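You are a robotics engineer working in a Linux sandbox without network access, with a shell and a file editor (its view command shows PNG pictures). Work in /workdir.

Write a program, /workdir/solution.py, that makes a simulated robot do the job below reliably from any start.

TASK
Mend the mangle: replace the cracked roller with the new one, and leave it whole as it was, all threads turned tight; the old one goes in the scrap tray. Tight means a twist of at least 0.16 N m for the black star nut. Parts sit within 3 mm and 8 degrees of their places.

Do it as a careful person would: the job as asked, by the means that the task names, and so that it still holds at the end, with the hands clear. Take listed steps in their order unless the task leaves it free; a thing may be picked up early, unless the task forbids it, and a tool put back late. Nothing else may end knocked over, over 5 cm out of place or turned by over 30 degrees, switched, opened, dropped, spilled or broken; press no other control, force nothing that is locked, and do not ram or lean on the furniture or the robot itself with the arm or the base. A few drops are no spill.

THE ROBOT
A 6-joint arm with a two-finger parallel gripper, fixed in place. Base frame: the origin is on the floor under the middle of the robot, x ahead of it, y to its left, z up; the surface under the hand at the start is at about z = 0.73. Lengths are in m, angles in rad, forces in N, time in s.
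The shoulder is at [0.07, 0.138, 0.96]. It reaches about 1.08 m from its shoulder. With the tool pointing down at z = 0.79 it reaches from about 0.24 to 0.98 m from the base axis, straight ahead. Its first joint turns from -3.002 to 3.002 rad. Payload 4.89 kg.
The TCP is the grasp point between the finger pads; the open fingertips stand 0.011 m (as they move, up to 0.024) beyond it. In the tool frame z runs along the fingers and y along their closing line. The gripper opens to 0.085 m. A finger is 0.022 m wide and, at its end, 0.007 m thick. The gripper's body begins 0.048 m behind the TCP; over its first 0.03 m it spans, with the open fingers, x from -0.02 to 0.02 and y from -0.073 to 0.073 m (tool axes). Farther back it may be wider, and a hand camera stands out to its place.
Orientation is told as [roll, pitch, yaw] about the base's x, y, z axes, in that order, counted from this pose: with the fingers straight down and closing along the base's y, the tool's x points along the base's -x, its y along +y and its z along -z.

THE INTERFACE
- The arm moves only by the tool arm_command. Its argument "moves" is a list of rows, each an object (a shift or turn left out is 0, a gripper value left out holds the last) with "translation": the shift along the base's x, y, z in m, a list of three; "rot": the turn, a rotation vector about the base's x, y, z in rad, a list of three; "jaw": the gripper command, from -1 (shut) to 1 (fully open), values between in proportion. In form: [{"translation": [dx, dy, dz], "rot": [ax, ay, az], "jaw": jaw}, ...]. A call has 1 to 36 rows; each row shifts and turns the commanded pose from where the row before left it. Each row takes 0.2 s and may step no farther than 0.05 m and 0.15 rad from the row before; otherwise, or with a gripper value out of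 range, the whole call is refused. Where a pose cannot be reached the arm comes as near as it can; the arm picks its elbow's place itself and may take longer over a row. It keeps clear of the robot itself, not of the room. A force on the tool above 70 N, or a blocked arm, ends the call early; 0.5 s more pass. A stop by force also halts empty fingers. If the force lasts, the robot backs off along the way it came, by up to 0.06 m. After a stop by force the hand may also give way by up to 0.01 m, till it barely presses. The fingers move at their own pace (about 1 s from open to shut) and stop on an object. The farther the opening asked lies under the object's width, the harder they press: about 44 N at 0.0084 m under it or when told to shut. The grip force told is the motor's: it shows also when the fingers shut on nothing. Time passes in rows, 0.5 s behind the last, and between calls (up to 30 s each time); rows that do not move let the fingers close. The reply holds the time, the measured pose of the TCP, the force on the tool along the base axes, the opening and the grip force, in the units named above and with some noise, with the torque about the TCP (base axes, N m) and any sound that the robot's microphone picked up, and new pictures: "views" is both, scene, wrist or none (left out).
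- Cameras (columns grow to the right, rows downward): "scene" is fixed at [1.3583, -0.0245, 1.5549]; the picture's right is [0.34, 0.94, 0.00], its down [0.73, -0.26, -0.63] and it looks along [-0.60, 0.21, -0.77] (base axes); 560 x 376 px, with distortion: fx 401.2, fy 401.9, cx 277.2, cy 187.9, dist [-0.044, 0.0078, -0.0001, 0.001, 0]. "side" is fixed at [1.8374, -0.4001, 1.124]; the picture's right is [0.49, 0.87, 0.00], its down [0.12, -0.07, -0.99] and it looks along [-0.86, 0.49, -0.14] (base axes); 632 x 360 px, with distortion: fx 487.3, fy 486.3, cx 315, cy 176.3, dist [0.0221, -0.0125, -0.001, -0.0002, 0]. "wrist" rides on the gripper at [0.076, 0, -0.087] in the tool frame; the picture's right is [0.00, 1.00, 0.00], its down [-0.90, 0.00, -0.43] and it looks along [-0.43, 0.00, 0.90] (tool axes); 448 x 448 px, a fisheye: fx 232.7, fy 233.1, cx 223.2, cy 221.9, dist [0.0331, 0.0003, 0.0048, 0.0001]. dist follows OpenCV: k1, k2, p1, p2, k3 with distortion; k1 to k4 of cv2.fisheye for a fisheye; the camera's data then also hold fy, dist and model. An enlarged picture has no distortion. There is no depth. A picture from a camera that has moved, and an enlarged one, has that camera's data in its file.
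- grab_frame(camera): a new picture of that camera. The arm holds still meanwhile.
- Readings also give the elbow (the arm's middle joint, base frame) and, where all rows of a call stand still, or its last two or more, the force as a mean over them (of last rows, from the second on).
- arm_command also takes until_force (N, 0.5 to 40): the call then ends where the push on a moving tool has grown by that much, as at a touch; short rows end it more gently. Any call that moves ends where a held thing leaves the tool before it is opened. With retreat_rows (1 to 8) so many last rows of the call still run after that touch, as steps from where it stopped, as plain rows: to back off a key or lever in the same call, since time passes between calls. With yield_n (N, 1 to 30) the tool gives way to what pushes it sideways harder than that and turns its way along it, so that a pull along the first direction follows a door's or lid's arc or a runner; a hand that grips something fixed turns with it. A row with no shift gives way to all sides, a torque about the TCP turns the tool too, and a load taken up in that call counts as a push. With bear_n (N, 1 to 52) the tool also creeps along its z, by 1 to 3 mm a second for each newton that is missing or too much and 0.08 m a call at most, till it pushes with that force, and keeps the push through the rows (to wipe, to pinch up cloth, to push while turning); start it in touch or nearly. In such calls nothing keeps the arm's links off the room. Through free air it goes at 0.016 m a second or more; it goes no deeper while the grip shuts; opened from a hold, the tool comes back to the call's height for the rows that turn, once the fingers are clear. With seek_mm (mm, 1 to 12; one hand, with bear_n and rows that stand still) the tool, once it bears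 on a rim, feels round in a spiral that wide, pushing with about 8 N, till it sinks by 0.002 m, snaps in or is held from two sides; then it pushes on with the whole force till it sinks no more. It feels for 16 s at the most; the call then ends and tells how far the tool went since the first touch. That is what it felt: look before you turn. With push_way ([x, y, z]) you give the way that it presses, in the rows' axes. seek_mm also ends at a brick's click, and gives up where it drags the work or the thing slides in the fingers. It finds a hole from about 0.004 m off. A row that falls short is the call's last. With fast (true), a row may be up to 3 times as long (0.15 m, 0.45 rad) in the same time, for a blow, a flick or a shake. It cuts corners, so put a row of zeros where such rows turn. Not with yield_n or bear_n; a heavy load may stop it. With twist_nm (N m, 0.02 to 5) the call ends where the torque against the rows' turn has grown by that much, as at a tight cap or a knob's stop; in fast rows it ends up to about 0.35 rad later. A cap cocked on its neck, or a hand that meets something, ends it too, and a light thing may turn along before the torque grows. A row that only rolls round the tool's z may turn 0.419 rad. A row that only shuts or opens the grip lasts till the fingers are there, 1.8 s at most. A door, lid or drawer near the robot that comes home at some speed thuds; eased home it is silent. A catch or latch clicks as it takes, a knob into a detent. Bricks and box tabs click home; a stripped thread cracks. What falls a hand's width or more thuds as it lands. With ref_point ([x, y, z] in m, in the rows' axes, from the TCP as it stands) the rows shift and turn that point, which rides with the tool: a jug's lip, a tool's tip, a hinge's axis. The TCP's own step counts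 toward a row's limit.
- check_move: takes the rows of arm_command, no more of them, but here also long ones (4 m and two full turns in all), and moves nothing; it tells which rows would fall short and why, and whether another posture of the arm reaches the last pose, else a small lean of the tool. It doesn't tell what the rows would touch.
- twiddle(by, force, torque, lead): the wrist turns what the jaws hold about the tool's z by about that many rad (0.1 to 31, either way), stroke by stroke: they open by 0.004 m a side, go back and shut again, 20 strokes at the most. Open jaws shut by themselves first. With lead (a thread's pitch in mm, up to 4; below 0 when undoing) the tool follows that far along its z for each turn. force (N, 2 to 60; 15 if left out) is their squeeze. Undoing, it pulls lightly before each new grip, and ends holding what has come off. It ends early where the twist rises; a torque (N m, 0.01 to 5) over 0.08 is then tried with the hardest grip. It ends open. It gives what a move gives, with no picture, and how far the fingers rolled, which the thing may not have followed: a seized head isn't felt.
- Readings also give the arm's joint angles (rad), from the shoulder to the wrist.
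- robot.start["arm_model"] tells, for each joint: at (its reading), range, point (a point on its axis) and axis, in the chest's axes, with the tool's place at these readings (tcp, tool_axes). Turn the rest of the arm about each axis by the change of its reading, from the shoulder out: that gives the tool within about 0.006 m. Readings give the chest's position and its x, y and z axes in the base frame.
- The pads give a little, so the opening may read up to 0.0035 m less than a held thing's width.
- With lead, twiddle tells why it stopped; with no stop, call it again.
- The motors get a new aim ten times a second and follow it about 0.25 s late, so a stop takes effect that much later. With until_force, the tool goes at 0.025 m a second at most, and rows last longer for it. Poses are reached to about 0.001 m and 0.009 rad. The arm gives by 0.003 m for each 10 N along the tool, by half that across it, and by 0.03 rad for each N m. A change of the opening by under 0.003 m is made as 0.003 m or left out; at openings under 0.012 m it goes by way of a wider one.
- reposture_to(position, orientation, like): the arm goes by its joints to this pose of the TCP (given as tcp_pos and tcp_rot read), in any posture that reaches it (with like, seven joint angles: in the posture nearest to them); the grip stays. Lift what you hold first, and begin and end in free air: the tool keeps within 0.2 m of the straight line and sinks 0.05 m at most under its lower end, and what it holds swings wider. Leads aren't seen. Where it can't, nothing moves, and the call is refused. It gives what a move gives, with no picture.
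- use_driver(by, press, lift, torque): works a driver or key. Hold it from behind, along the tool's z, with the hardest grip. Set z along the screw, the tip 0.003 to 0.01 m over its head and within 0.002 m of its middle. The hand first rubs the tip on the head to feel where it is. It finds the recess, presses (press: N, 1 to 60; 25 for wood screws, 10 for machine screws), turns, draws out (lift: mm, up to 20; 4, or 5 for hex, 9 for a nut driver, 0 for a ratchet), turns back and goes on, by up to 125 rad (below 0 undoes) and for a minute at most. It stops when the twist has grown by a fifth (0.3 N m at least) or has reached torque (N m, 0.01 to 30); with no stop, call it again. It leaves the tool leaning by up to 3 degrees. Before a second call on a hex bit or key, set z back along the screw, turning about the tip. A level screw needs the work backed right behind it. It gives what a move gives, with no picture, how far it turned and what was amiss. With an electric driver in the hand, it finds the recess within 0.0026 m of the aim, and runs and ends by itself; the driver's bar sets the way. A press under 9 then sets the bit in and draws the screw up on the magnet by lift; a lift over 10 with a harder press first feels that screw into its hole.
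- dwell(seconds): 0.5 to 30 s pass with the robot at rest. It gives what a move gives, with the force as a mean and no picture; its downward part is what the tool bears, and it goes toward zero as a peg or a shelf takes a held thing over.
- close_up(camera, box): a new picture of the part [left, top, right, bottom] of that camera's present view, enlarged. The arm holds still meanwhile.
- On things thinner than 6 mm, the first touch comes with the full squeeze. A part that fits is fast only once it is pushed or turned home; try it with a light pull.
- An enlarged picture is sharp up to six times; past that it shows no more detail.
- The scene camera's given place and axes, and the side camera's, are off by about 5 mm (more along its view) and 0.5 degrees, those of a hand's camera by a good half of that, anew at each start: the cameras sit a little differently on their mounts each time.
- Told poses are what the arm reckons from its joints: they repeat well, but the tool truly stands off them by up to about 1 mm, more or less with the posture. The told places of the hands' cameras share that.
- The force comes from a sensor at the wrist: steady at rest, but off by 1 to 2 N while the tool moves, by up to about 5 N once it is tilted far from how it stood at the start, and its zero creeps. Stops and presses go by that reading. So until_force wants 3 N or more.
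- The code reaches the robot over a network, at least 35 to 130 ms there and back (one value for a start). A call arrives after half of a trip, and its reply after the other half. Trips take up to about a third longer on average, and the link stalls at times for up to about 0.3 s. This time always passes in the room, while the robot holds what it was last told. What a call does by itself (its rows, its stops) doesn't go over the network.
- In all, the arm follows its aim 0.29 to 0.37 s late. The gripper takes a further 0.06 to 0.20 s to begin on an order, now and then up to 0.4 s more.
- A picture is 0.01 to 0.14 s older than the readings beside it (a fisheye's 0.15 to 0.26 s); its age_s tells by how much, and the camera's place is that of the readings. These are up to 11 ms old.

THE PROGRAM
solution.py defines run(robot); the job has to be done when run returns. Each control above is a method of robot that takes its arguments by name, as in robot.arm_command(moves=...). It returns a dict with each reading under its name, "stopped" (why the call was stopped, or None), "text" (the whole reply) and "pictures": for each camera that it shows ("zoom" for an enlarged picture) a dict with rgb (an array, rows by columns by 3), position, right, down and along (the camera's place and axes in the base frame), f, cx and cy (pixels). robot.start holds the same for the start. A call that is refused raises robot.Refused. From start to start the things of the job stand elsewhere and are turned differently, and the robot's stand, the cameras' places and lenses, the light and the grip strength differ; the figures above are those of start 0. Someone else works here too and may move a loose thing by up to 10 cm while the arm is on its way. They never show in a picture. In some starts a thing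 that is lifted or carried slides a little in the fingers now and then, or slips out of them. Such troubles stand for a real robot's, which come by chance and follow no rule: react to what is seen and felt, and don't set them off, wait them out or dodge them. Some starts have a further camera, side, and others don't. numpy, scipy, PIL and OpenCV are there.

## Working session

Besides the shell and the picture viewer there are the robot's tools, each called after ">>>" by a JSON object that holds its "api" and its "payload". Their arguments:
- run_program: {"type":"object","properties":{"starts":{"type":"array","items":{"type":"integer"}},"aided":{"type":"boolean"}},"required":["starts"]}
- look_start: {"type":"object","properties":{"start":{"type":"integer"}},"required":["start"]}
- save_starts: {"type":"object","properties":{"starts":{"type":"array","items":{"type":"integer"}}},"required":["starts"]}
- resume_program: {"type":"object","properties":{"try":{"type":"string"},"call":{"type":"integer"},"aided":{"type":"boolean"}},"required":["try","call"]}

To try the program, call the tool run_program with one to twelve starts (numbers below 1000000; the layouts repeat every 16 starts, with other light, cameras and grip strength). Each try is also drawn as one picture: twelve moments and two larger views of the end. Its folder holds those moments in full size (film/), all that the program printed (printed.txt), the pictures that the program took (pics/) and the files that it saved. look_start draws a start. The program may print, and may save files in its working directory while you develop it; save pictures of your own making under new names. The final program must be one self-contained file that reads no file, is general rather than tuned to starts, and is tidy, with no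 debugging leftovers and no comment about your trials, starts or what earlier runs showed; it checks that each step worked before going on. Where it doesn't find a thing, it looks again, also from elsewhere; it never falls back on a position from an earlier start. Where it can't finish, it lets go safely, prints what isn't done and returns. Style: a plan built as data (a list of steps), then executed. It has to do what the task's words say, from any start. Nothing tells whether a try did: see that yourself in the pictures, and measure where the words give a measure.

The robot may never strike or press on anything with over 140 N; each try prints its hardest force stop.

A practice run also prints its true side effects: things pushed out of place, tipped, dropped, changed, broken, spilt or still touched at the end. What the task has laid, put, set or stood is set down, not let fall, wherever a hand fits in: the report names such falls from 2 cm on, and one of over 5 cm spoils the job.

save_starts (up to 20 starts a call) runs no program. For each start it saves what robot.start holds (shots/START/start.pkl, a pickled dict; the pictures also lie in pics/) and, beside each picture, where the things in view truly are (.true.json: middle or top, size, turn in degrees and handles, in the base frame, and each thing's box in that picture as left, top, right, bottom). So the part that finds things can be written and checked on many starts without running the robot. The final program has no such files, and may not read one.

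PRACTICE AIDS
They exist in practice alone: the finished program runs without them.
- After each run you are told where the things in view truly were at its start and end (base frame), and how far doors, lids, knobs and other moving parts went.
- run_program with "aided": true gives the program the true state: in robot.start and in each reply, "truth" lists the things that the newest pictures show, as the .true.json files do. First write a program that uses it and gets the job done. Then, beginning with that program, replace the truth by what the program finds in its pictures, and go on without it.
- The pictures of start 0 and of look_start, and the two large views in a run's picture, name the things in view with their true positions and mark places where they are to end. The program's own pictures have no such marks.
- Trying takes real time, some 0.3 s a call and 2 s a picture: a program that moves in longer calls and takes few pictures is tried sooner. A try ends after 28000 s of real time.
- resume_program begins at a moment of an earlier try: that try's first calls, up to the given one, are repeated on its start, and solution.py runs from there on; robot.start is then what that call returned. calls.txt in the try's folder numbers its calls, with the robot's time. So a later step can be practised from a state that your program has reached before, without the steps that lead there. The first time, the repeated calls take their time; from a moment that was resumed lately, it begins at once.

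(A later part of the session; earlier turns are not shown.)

```bash
cd /workdir && ls dev && wc -l dev/p*.py && cat dev/build.sh
```

```text
build.sh
cap
cap.py
capl.py
dbg.py
e1.py
e2.py
e3.py
e4.py
e5.py
e6.py
ed.py
fake.py
g1.py
g2.py
geo.py
geofit.pkl
lib0.py
m.png
m2.png
m3.png
margins.py
mk.sh
mont.py
old
p1_model.py
p2_vision.py
p3_arm.py
p4_place.py
p5_job.py
replay.py
snaps.py
t1.py
t10.py
t11.py
t12.py
t13.py
t14.py
t15.py
t15b.py
t15c.py
t16.py
t17.py
t2.py
t3.py
t4.py
t5.py
t6.py
t7.py
t8.py
t9.py
tail.py
tq.py
v17
v19
v20
v21
vis.py
x_a.py
x_b.py
x_c.py
x_common.py
x_exp.py
x_exp2.py
x_exp3.py
x_lib.py
x_survey.py
x_tight.py
  314 dev/p1_model.py
  245 dev/p2_vision.py
  156 dev/p3_arm.py
  309 dev/p4_place.py
  651 dev/p5_job.py
 1675 total
#!/bin/bash
# build.sh            -> final solution.py ; build.sh dev [extra.py] -> with logging
cd /workdir
cat dev/p1_model.py dev/p2_vision.py dev/p3_arm.py dev/p4_place.py dev/p5_job.py > solution.py
if [ "$1" = dev ]; then cat dev/tail.py $2 >> solution.py; fi
python3 -m py_compile solution.py && wc -l solution.py
```

```bash
cd /workdir && cat dev/p1_model.py
```

```text
"""Mends the mangle: takes it apart, scraps the cracked roller, fits the new one and closes it up again.

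Things are found by matching their shapes to the pictures. The job itself is the list PLAN at the end.
Lengths are in m, angles in rad. The hand's frame has z up, y along the closing line and the camera at -x.
"""
import copy
import functools
import itertools

import cv2
import numpy as np
from scipy import ndimage
from scipy.linalg import block_diag
from scipy.spatial import ConvexHull
from scipy.spatial.transform import Rotation

X, Y, Z = np.eye(3)
TABLE = 0.73


# ---------------------------------------------------------------- geometry

def turn(vector):
    return Rotation.from_rotvec(vector).as_matrix()


def rotvec(matrix):
    return Rotation.from_matrix(matrix).as_rotvec()


def norm(v):
    return np.linalg.norm(v, axis=-1)


def unit(v):
    return v / np.maximum(norm(v), 1e-12)[..., None]


def wrap(angle, period=2 * np.pi):
    return (angle + period / 2) % period - period / 2


def ramp(value, low, high):
    return np.clip((value - low) / (high - low), 0, 1)


def angle_between(a, b):
    return np.arctan2(norm(np.cross(a, b)), a @ b)


def swing(a, b):
    """The shortest turn, as a rotation vector, from direction a to direction b."""
    return unit(np.cross(a, b)) * angle_between(a, b)


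def best(scored, default=None):
    """Of (score, item) pairs, the one with the highest score."""
    return max(scored, key=lambda pair: pair[0], default=default)


def second_best(values):
    return sorted(values)[-2:][0]


def cheapest(choices, extra):
    """Of (cost, item) pairs, the item that costs the least with extra(item) on top."""
    least, chosen = np.inf, None
    for cost, item in sorted(choices, key=lambda pair: pair[0]):
        if cost < least and (total := cost + extra(item)) < least:
            least, chosen = total, item
    return chosen


def ranked(scored, count):
    return sorted(scored, key=lambda pair: -pair[0])[:count]


class Pose:
    """A place p with axes R."""

    def __init__(self, p=(0, 0, 0), R=None):
        self.p = np.array(p, float)
        self.R = np.eye(3) if R is None else np.array(R, float)

    @staticmethod
    def flat(p, yaw):
        return Pose(p, turn(yaw * Z))

    @property
    def lean(self):
        return swing(Z, self.R[:, 2])

    @property
    def yaw(self):
        level = turn(-self.lean) @ self.R
        return np.arctan2(level[1, 0], level[0, 0])

    def __call__(self, points):
        return np.asarray(points) @ self.R.T + self.p

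    def __mul__(self, other):
        return Pose(self(other.p), self.R @ other.R)

    def __add__(self, shift):
        return Pose(self.p + shift, self.R)

    def inv(self):
        return Pose(-self.R.T @ self.p, self.R.T)

    def nudged(self, change):
        """Shifted by change[:3] and turned by change[3:], both in its own axes."""
        return self * Pose(change[:3], turn(change[3:]))

    def at_height(self, z):
        return Pose([self.p[0], self.p[1], z], self.R)


def circle(centre, axis, radius, n=24):
    axis = unit(np.array(axis, float))
    u = unit(np.cross(Y if abs(axis[1]) < 0.9 else X, axis))
    angles = np.arange(n)[:, None] * 2 * np.pi / n
    return np.array(centre) + np.reshape(radius, (-1, 1)) * (np.cos(angles) * u + np.sin(angles) * np.cross(axis, u))


class Shape:
    """A rigid thing made of coloured convex pieces: what it hides and which edges it shows."""

    def __init__(self, spacing=0.002):
        self.spacing = spacing
        self.pieces, self.rods = [], []
        self.corners, self.points, self.tangents = np.zeros((3, 0, 3))

    def spread(self, a, b):
        n = max(1, round(norm(b - a) / self.spacing))
        return a + (np.arange(n)[:, None] + 0.5) / n * (b - a)

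    def line(self, a, b):
        points = self.spread(a, b)
        self.points = np.vstack([self.points, points])
        self.tangents = np.vstack([self.tangents, np.tile(unit(b - a), (len(points), 1))])

    def loop(self, corners):
        for a, b in zip(corners, np.roll(corners, -1, 0)):
            self.line(a, b)
        return self

    def piece(self, corners, colour=None):
        self.pieces.append((np.unique(ConvexHull(corners).equations.round(6), axis=0), colour))
        self.corners = np.vstack([self.corners, corners])
        return self

    def prism(self, outline, lift, colour=None, edges=True):
        outline = np.array(outline, float)
        if edges:
            self.loop(outline).loop(outline + lift)
            for corner in outline:
                self.line(corner, corner + lift)
        return self.piece(np.vstack([outline, outline + lift]), colour)

    def box(self, xs, ys, zs, colour=None, edges=True):
        foot = [(xs[i], ys[j], zs[0]) for i, j in ((0, 0), (1, 0), (1, 1), (0, 1))]
        return self.prism(foot, (zs[1] - zs[0]) * Z, colour, edges)

    def rod(self, a, b, radius, colour=None, rims=(0, 1), edges=True):
        ends = np.array([a, b], float)
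        circles = [circle(end, ends[1] - ends[0], radius) for end in ends]
        if edges:
            self.rods.append((*ends, radius))
            for k in rims:
                self.loop(circles[k])
        return self.piece(np.vstack(circles), colour)

    def joined(self, others):
        """One shape of this one and of (shape, pose) pairs."""
        whole = Shape(self.spacing)
        for shape, pose in [(self, Pose())] + list(others):
            whole.corners = np.vstack([whole.corners, pose(shape.corners)])
            whole.points = np.vstack([whole.points, pose(shape.points)])
            whole.tangents = np.vstack([whole.tangents, shape.tangents @ pose.R.T])
            whole.rods += [(pose(a), pose(b), radius) for a, b, radius in shape.rods]
            for planes, colour in shape.pieces:
                normals = planes[:, :3] @ pose.R.T
                whole.pieces.append((np.c_[normals, planes[:, 3] - normals @ pose.p], colour))
        return whole

    def edges(self, eye):
        """Edge points and their directions, with the outlines of the round pieces as seen from eye."""
        points, tangents = [self.points], [self.tangents]
        for a, b, radius in self.rods:
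            axis, spine = unit(b - a), self.spread(a, b)
            out = (eye - a) - ((eye - a) @ axis) * axis
            cos = radius / max(norm(out), radius)
            for side in (-1, 1):
                points.append(spine + radius * (cos * unit(out) + side * np.sqrt(1 - cos ** 2) * np.cross(axis, unit(out))))
                tangents.append(np.tile(axis, (len(spine), 1)))
        return np.vstack(points), np.vstack(tangents)

    def skeleton(self):
        return np.vstack([self.corners, self.edges(Z)[0]])

    def hits(self, eye, points, slack=0.0):
        """For each piece, at which share of the way from eye to each point it is met (inf: not at all)."""
        shares = []
        for planes, _ in self.pieces:
            rate = (points - eye) @ planes[:, :3].T
            rate[np.abs(rate) < 1e-12] = 1e-12
            crossing = -(planes[:, :3] @ eye + planes[:, 3] + slack) / rate
            enter = np.maximum(np.where(rate < 0, crossing, 0).max(1), 0)
            leave = np.minimum(np.where(rate > 0, crossing, 1).min(1), 1)
            shares.append(np.where(enter < leave, enter, np.inf))
        return np.array(shares)

    def hides(self, eye, points):
        return np.isfinite(self.hits(eye, points, 0.0003)).any(0)

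    def gap(self, points, painted=False):
        """About how near the nearest of the points comes; painted: to the coloured pieces alone."""
        return min((points @ planes[:, :3].T + planes[:, 3]).max(1).min() for planes, colour in self.pieces if colour or not painted)


def both(value):
    return -value, value


# ---------------------------------------------------------------- the mangle's parts and the hand

BASE_TOP, STUD_X, STUD_TOP, CHEEK_X = 0.0123, 0.12, 0.1296, 0.095
PITCH = 0.00125
FREE_RUN = 0.008  # a nut rests on the start of its thread this far above its seat


def frame_shape(cranks):
    """The frame; its origin is on the table under the bar's middle. With cranks, room for the crank is kept at both ends."""
    shape = Shape(0.003).box(both(0.1341), both(0.0541), (0, BASE_TOP), 'green')
    cheek = ((0.0107, BASE_TOP), (0.0428, BASE_TOP), (0.0225, 0.08), (0.0145, 0.08), (0.0107, 0.0747))
    for end in (-1, 1):
        for side in (-1, 1):
            shape.prism([(end * 0.0882, side * y, z) for y, z in cheek], end * 0.0138 * X, 'green')
        shape.box(sorted((end * 0.088, end * 0.128)), both(0.011), (BASE_TOP, 0.047), 'green', edges=False)
        shape.rod((end * STUD_X, 0, 0.05), (end * STUD_X, 0, STUD_TOP - 0.001), 0.0039, rims=())
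        shape.loop(circle((end * STUD_X, 0, STUD_TOP), Z, 0.003))
        if cranks:
            shape.rod((end * 0.138, 0, 0.03), (end * 0.148, 0, 0.03), 0.028, edges=False)
            shape.rod((end * 0.148, 0, 0.03), (end * 0.18, 0, 0.03), 0.02, edges=False)
    return shape.rod((-0.08, 0, 0.0294), (0.08, 0, 0.0294), 0.015, 'cream')


def bar_shape():
    shape = Shape().box(both(0.1351), both(0.014), both(0.006), 'wood')
    for end in (-1, 1):
        shape.loop(circle((end * STUD_X, 0, 0.006), Z, 0.0045))
    return shape


def nut_shape():
    """A star with six lobes on a round hub."""
    radii = 0.0137 + 0.00113 * np.cos(np.arange(48) * np.pi / 4)
    star = circle(-0.003 * Z, Z, radii, 48)
    shape = Shape().rod(-0.003 * Z, 0.008 * Z, 0.0126, 'black', edges=False).rod(-0.008 * Z, -0.003 * Z, 0.0077, 'black', rims=(0,))
    for lobe in (0, 8, 16):
        shape.prism(star[lobe + np.r_[-2:3, 22:27]], 0.011 * Z, 'black', edges=False)
    return shape.loop(star).loop(star + 0.011 * Z).loop(circle(0.008 * Z, Z, radii[::2] * 0.328)).loop(circle(-0.008 * Z, Z, 0.0042, 16))


def block_shape():
    shape = Shape(0.001).box(both(0.0077), both(0.01), (-0.013, 0.0126), 'wood')
    for end in (-1, 1):
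        shape.box(sorted((end * 0.0077, end * 0.0116)), both(0.016), (-0.0062, 0.0126), 'wood')
    return shape


def roller_shape(colour):
    shape = Shape().rod(-0.0799 * X, 0.0799 * X, 0.0148, colour)
    for end in (-X, X):
        shape.rod(0.0799 * end, 0.0868 * end, 0.0123, rims=(1,)).rod(0.0868 * end, 0.1036 * end, 0.0091, 'wood', rims=(1,))
    return shape


def tray_shape():
    shape = Shape(0.004).box(both(0.12), both(0.045), (0, 0.004), 'pale', edges=False)
    arc = np.radians([0, 30, 60, 90])
    for radius in (0.0115, 0.015):
        shape.loop(np.array([(sx * 0.11 + radius * np.cos(a), sy * 0.035 + radius * np.sin(a), 0.03)
                             for k, (sx, sy) in enumerate(((1, 1), (-1, 1), (-1, -1), (1, -1))) for a in arc + k * np.pi / 2]))
    shape.corners = np.vstack([shape.corners, shape.points])
    return shape


def fingertip(width):
    """How far the fingertips stand below the TCP at this opening."""
    return np.interp(width, [0.0, 0.03, 0.05, 0.07, 0.085], [0.024, 0.023, 0.021, 0.0163, 0.011])


@functools.lru_cache(maxsize=32)
def hand_shape(width, ample=False):
    """The hand as it hides things from its camera; ample: with that camera and the wrist, as it needs room."""
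    tip, half = -fingertip(width), width / 2
    shape = Shape().box(both(0.03), both(0.045), (0.054, 0.16), edges=False)
    if ample:
        shape.box((-0.105, -0.03), both(0.025), (0.06, 0.13), edges=False)
        shape.rod(0.054 * Z, 0.07 * Z, 0.045, edges=False).rod(0.07 * Z, 0.3 * Z, 0.06, edges=False)
    link = [(half + 0.002, tip + 0.034), (half + 0.034, tip + 0.034), (0.075, 0.07), (0.06, 0.1), (0.004, 0.1), (0.004, 0.07)]
    for side in (-1, 1):
        shape.box(both(0.0125), sorted((side * (half - 0.0003), side * (half + 0.011))), (tip - 0.0015, tip + 0.04), edges=False)
        shape.prism([(-0.021, side * y, z) for y, z in link], 0.042 * X, edges=False)
    return shape


FRAME, BARE_FRAME = frame_shape(cranks=True), frame_shape(cranks=False)
BAR, NUT, BLOCK, TRAY = bar_shape(), nut_shape(), block_shape(), tray_shape()
OLD_ROLLER, NEW_ROLLER = roller_shape('wood'), roller_shape('cream')
CRADLE = Shape(0.003).box(both(0.115), both(0.035), (0, 0.005), 'sage')
SHUT_TIPS = np.array([(x, y, -fingertip(0)) for x in both(0.011) for y in both(0.007)])
```

```bash
cd /workdir && cat dev/p2_vision.py
```

```text
# ---------------------------------------------------------------- pictures

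class View:
    """One picture with its camera. fix corrects the camera's told place; blockers are (shape, pose) pairs in the way."""

    def __init__(self, picture, fix=np.zeros(6), blockers=()):
        self.rgb = cv2.GaussianBlur(np.asarray(picture['rgb'], np.float32), (0, 0), 0.8)
        axes = np.array([picture['right'], picture['down'], picture['along']]).T
        self.told = Pose(picture['position'], Rotation.from_matrix(axes).as_matrix())
        self.camera = self.told.nudged(fix)
        self.focal = np.array([picture['f'], picture.get('fy', picture['f'])])
        self.centre = np.array([picture['cx'], picture['cy']])
        self.dist = picture.get('dist')
        self.fisheye = picture.get('model') == 'fisheye'
        self.blockers = list(blockers)
        self.grey = np.array([100.0, 102.0, 104.0])

    def correct(self, fix):
        self.camera = self.told.nudged(fix)

    def past(self, blockers):
        """The same view with more things in the way."""
        view = copy.copy(self)
        view.blockers = self.blockers + list(blockers)
        return view

    def project(self, points, camera=None):
        v = (camera or self.camera).inv()(points)
        if self.fisheye:
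            out = np.maximum(np.hypot(v[..., 0], v[..., 1]), 1e-9)
            angle = np.minimum(np.arctan2(out, v[..., 2]), 1.5)
            xy = v[..., :2] * (angle * np.polyval([*self.dist[::-1], 1], angle ** 2) / out)[..., None]
        else:
            xy = np.clip(v[..., :2] / np.maximum(v[..., 2:], 1e-3), -1.5, 1.5)
            if self.dist is not None:
                k1, k2, p1, p2, k3 = self.dist
                x, y = xy[..., 0], xy[..., 1]
                s = x * x + y * y
                gain = np.polyval([k3, k2, k1, 1], s)
                xy = np.stack([x * gain + 2 * p1 * x * y + p2 * (s + 2 * x * x),
                               y * gain + p1 * (s + 2 * y * y) + 2 * p2 * x * y], -1)
        return xy * self.focal + self.centre

    def sees(self, points, others=()):
        uv = self.project(points)
        size = np.array(self.rgb.shape[1::-1])
        seen = ((uv >= 2) & (uv <= size - 3)).all(-1)
        if self.fisheye:
            seen &= norm(uv - self.centre) < 0.56 * size[0]
        for shape, pose in list(others) + self.blockers:
            if seen.any():
                seen[seen] = ~shape.hides(pose.inv()(self.camera.p), pose.inv()(points[seen]))
        return seen

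    def sample(self, uv):
        uv = np.asarray(uv, np.float32).reshape(len(uv), -1, 2)
        return cv2.remap(self.rgb, uv[..., 0], uv[..., 1], cv2.INTER_LINEAR, borderMode=cv2.BORDER_REPLICATE)

    def balance(self, table_points, others=()):
        """Takes the bare table's colour as the measure for all colours in this picture."""
        seen = table_points[self.sees(table_points, others)]
        if len(seen) >= 10:
            self.grey = np.median(self.sample(self.project(seen))[:, 0], axis=0)

    def likeness(self, rgb, colour):
        """How well pixels suit a named colour, from 0 to 1."""
        red, green, blue = np.moveaxis(np.log((rgb + 8) / (self.grey + 8)), -1, 0).astype(np.float32)
        warm, verdant, light = red - blue, green - (red + blue) / 2, (red + green + blue) / 3
        neutral = ramp(np.hypot(warm / 1.8, verdant), 0.13, 0.07)
        if colour == 'green':
            return ramp(verdant, 0.08, 0.2) * ramp(green - red, 0.08, 0.2)
        if colour == 'wood':
            glaring = ramp(rgb[..., 0], 230, 248) * ramp(warm, 0.1, 0.25)
            return np.maximum(ramp(warm, 0.35, 0.55) * ramp(green - red, 0.0, -0.1), glaring).astype(np.float32)
        if colour == 'cream':
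            return ramp(light, 0.1, 0.4) * ramp(warm, 0.0, 0.12) * ramp(warm, 0.65, 0.5)
        if colour == 'sage':
            return ramp(verdant, 0.04, 0.09) * ramp(light, -0.3, 0.0)
        if colour == 'black':
            return ramp(light, 0.15, -0.5) * ramp(np.hypot(warm / 1.8, verdant), 0.3, 0.15)
        if colour == 'pale':
            return ramp(light, -0.2, 0.3) * ramp(np.hypot(warm / 1.8, verdant), 0.25, 0.15)
        return neutral * ramp(light, -1.4, -0.9) * ramp(light, 0.75, 0.5)

    def top_view(self, grid, z):
        """The picture laid out on a level grid at height z, and where on it there is something to see."""
        points = np.dstack([grid, np.full(grid.shape[:2], z)])
        coarse = points[::3, ::3]
        seen = self.sees(coarse.reshape(-1, 3)).reshape(coarse.shape[:2])
        seen = ndimage.binary_erosion(seen, border_value=1).repeat(3, 0).repeat(3, 1)[:len(grid), :grid.shape[1]]
        return self.sample(self.project(points)), seen

    def trace(self, shape, pose, reach, others=()):
        """For each visible edge point of the shape: the picture's edge within reach (m) of it, and how clear it is."""
        points, tangents = shape.edges(pose.inv()(self.camera.p))
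        world = pose(points)
        uv = self.project(world)
        along = (self.project(world + 1e-4 * tangents @ pose.R.T) - uv) / 1e-4
        scale = self.focal[0] / norm(world - self.camera.p)
        keep = self.sees(world, [(shape, pose)] + list(others)) & (norm(along) > 0.25 * scale)
        if keep.sum() < 8:
            return None
        uv, along, scale = uv[keep], unit(along[keep]), scale[keep]
        across = along[:, ::-1] * [1, -1]
        span = np.maximum(reach * scale, 1.5)
        steps = np.arange(-np.ceil(span.max()) - 1.5, np.ceil(span.max()) + 1.6, 0.5)
        line = uv[:, None] + steps[:, None] * across[:, None]
        profile = sum(self.sample(line + k * along[:, None]) for k in (-1.2, 0, 1.2)) / 3
        slope = norm(profile[:, 2:] - profile[:, :-2]) / np.sqrt(profile[:, 1:-1].mean(2) / 100 + 0.15)
        before, peak, after = slope[:, :-2], slope[:, 1:-1], slope[:, 2:]
        offset = steps[2:-2] + 0.25 * (after - before) / np.maximum(2 * peak - before - after, 1e-6)
        clear = peak ** 2 / (peak ** 2 + 36)
        merit = np.where((peak >= before) & (peak > after) & (np.abs(offset) <= span[:, None]),
                         clear * np.sqrt(peak) * np.exp(-1.5 * np.minimum(offset / span[:, None], 9) ** 2), 0)
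        pick = np.arange(len(uv)), merit.argmax(1)
        shift = np.where(merit[pick] > 0, offset[pick], 0)
        return dict(points=points[keep], across=across, found=uv + shift[:, None] * across, shift=shift,
                    clear=np.where(merit[pick] > 0, clear[pick], 0), span=span, lengthwise=np.abs(tangents[keep, 0]) > 0.7)

    def agreement(self, shape, pose, others=(), strict=True):
        """The share of the shape's visible edges that the picture bears out; if strict, both along and across the shape."""
        edges = self.trace(shape, pose, 0.001, others)
        if edges is None:
            return 0.0
        borne = edges['clear'] * np.exp(-(edges['shift'] / edges['span']) ** 2)
        kinds = (borne[edges['lengthwise']], borne[~edges['lengthwise']]) if strict else (borne,)
        return float(min(kind.sum() / max(len(kind), 12) for kind in kinds))

    def colouring(self, shape, pose):
        """How well the picture's colours within the shape suit its own."""
        points = pose(0.7 * thin(shape.points, 80))
        points = points[self.sees(points)]
        return float(self.likeness(self.sample(self.project(points)), shape.pieces[0][1]).mean()) if len(points) else 0.0


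ON_TABLE = np.array([0.02, 0.02, 1e-5, 1e-5, 1e-5, 0.2])


def fit(views, shape, pose, slack=ON_TABLE, reach=0.004, others=(), fix=None, axes=np.eye(3)):
    """Moves a shape, by about slack along and round axes at most, till its edges lie on those in the views.

    others are (shape, pose) pairs that move with it and may hide it. Given the hand camera's
    correction fix, it refines that as well. Returns the pose and the correction.
    """
    free = 6 if fix is None else 12
    x = np.r_[np.zeros(6), np.zeros(6) if fix is None else fix]
    strain = block_diag(*[axes.T @ pose.R] * 2, np.eye(6)) / np.r_[slack, [0.003] * 3, [0.008] * 3][:, None]
    prior = (strain.T @ strain)[:free, :free]
    for span in np.r_[np.geomspace(reach, 0.0008, 6), 0.0008, 0.0008]:
        now = pose.nudged(x[:6])
        rows, misses, weights, scales = [], [], [], []
        for view in views:
            if fix is not None:
                view.correct(x[6:])
            edges = view.trace(shape, now, span, [(other, now * place) for other, place in others])
            if edges is None:
                continue

            def miss(y, view=view, edges=edges):
                camera = view.camera if fix is None else view.told.nudged(y[6:])
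                uv = view.project(pose.nudged(y[:6])(edges['points']), camera)
                return ((uv - edges['found']) * edges['across']).sum(1)

            misses.append(miss(x))
            rows.append(np.stack([(miss(x + 1e-6 * e) - misses[-1]) / 1e-6 for e in np.eye(12)[:free]], 1))
            weights.append(edges['clear'])
            scales.append(edges['span'] / 2)
        if not rows:
            break
        J, r, w, scale = np.vstack(rows), *map(np.concatenate, (misses, weights, scales))
        step = np.zeros(free)
        for _ in range(6):
            weighted = J.T * (0.1 * w / (1 + ((r + J @ step) / scale) ** 2) / scale ** 2)
            step = -np.linalg.solve(weighted @ J + prior, weighted @ r + prior @ x[:free])
        x[:free] += step
    return pose.nudged(x[:6]), x[6:]


def level_grid(centre, radius, cell):
    steps = np.arange(-round(radius / cell), round(radius / cell) + 1) * cell
    return np.dstack(np.meshgrid(centre[0] + steps, centre[1] + steps, indexing='ij'))


def thin(items, count):
    return items[np.unique(np.linspace(0, len(items) - 1, count).astype(int))] if len(items) else items


def stencil(shape, cell):
    """What the shape shows from above: rows of (feature, point, weight), where a feature is 'edge', 'hidden' or a colour."""
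    eye = 50 * Z
    points, tangents = shape.edges(eye)
    shown, lengthwise = ~shape.hides(eye, points) & (np.abs(tangents[:, 2]) < 0.3), np.abs(tangents[:, 0]) > 0.7
    marks = []
    for kind in (thin(np.flatnonzero(shown & lengthwise), 55), thin(np.flatnonzero(shown & ~lengthwise), 55)):
        marks += [('edge', points[k], 0.5 * np.exp(2j * np.arctan2(tangents[k, 0], -tangents[k, 1])) / len(kind)) for k in kind]
        marks += [('hidden', points[k], 0.5 / len(kind[::2])) for k in kind[::2]]
    size = np.abs(shape.corners[:, :2]).max()
    grid = level_grid((0, 0), size * 1.1 + 5 * cell + 0.006, max(cell, size / 40))
    floor = np.dstack([grid, np.full(grid.shape[:2], shape.corners[:, 2].min())]).reshape(-1, 3)
    shares = shape.hits(eye, floor - 0.001 * Z)
    covered = np.isfinite(shares).any(0)
    colours = np.array([colour or '' for _, colour in shape.pieces])[shares.argmin(0)]
    painted = np.unique(colours[covered & (colours != '')])
    for colour in painted:
        own = thin(np.flatnonzero(covered & (colours == colour)), 37)
        marks += [(colour, eye + shares[:, k].min() * (floor[k] - eye), 0.6 / len(own) / len(painted)) for k in own]
    gap = ndimage.distance_transform_edt(~covered.reshape(grid.shape[:2])).ravel() * max(cell, size / 40)
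    ring = thin(np.flatnonzero((gap > 0.1 * size + cell) & (gap <= 0.1 * size + 4 * cell + 0.004)), 37)
    return marks + [('table', floor[k], 0.4 / len(ring)) for k in ring]


def search(view, shape, z, centre, radius, cell, yaws, allowed=None, count=4):
    """The likeliest level poses of a shape with its origin at height z and at an allowed place, as (score, pose) pairs."""
    marks = stencil(shape, cell)
    rim = int(max(norm(point[:2]) for _, point, _ in marks) / cell) + 2
    grid = level_grid(centre, radius + rim * cell, cell)
    layer = max(2 * cell, 0.003)
    top = max(point[2] for _, point, _ in marks)
    marks = [(feature, round((top - point[2]) / layer), point, weight) for feature, point, weight in marks]
    pictures = {level: view.top_view(grid, z + top - level * layer) for level in {mark[1] for mark in marks}}
    maps = {}
    for feature, level in {mark[:2] for mark in marks}:
        rgb, seen = pictures[level]
        if feature == 'edge':
            slope = (cv2.Sobel(rgb, -1, 0, 1) + 1j * cv2.Sobel(rgb, -1, 1, 0)) / 8
            double = (slope ** 2).sum(2) / (rgb.mean(2) / 100 + 0.15)
            maps[feature, level] = (double / (np.abs(double) + 16) * seen).astype(np.complex64)
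        else:
            maps[feature, level] = np.where(seen, 0 if feature == 'hidden' else view.likeness(rgb, feature), 0.3).astype(np.float32)
    n = len(grid) - 2 * rim
    tops, top_yaw = np.full((n, n), -np.inf), np.zeros((n, n))
    for yaw in yaws:
        score, spin = np.zeros((n, n), np.float32), turn(yaw * Z)
        for feature, level, point, weight in marks:
            i, j = np.round(spin[:2] @ point / cell).astype(int) + rim
            patch = maps[feature, level][i:i + n, j:j + n]
            score += (patch * np.complex64(np.conj(weight * np.exp(2j * yaw)))).real if feature == 'edge' else patch * weight
        top_yaw[score > tops] = yaw
        tops = np.maximum(tops, score)
    peaks = tops == ndimage.maximum_filter(tops, 2 * max(3, rim // 3) + 1)
    peaks = np.argwhere(peaks & allowed(grid[rim:-rim, rim:-rim]) if allowed else peaks)
    peaks = sorted(map(tuple, peaks), key=lambda k: -tops[k])[:count]
    return [(float(tops[i, j]), Pose.flat([*grid[i + rim, j + rim], z], top_yaw[i, j])) for i, j in peaks]
```

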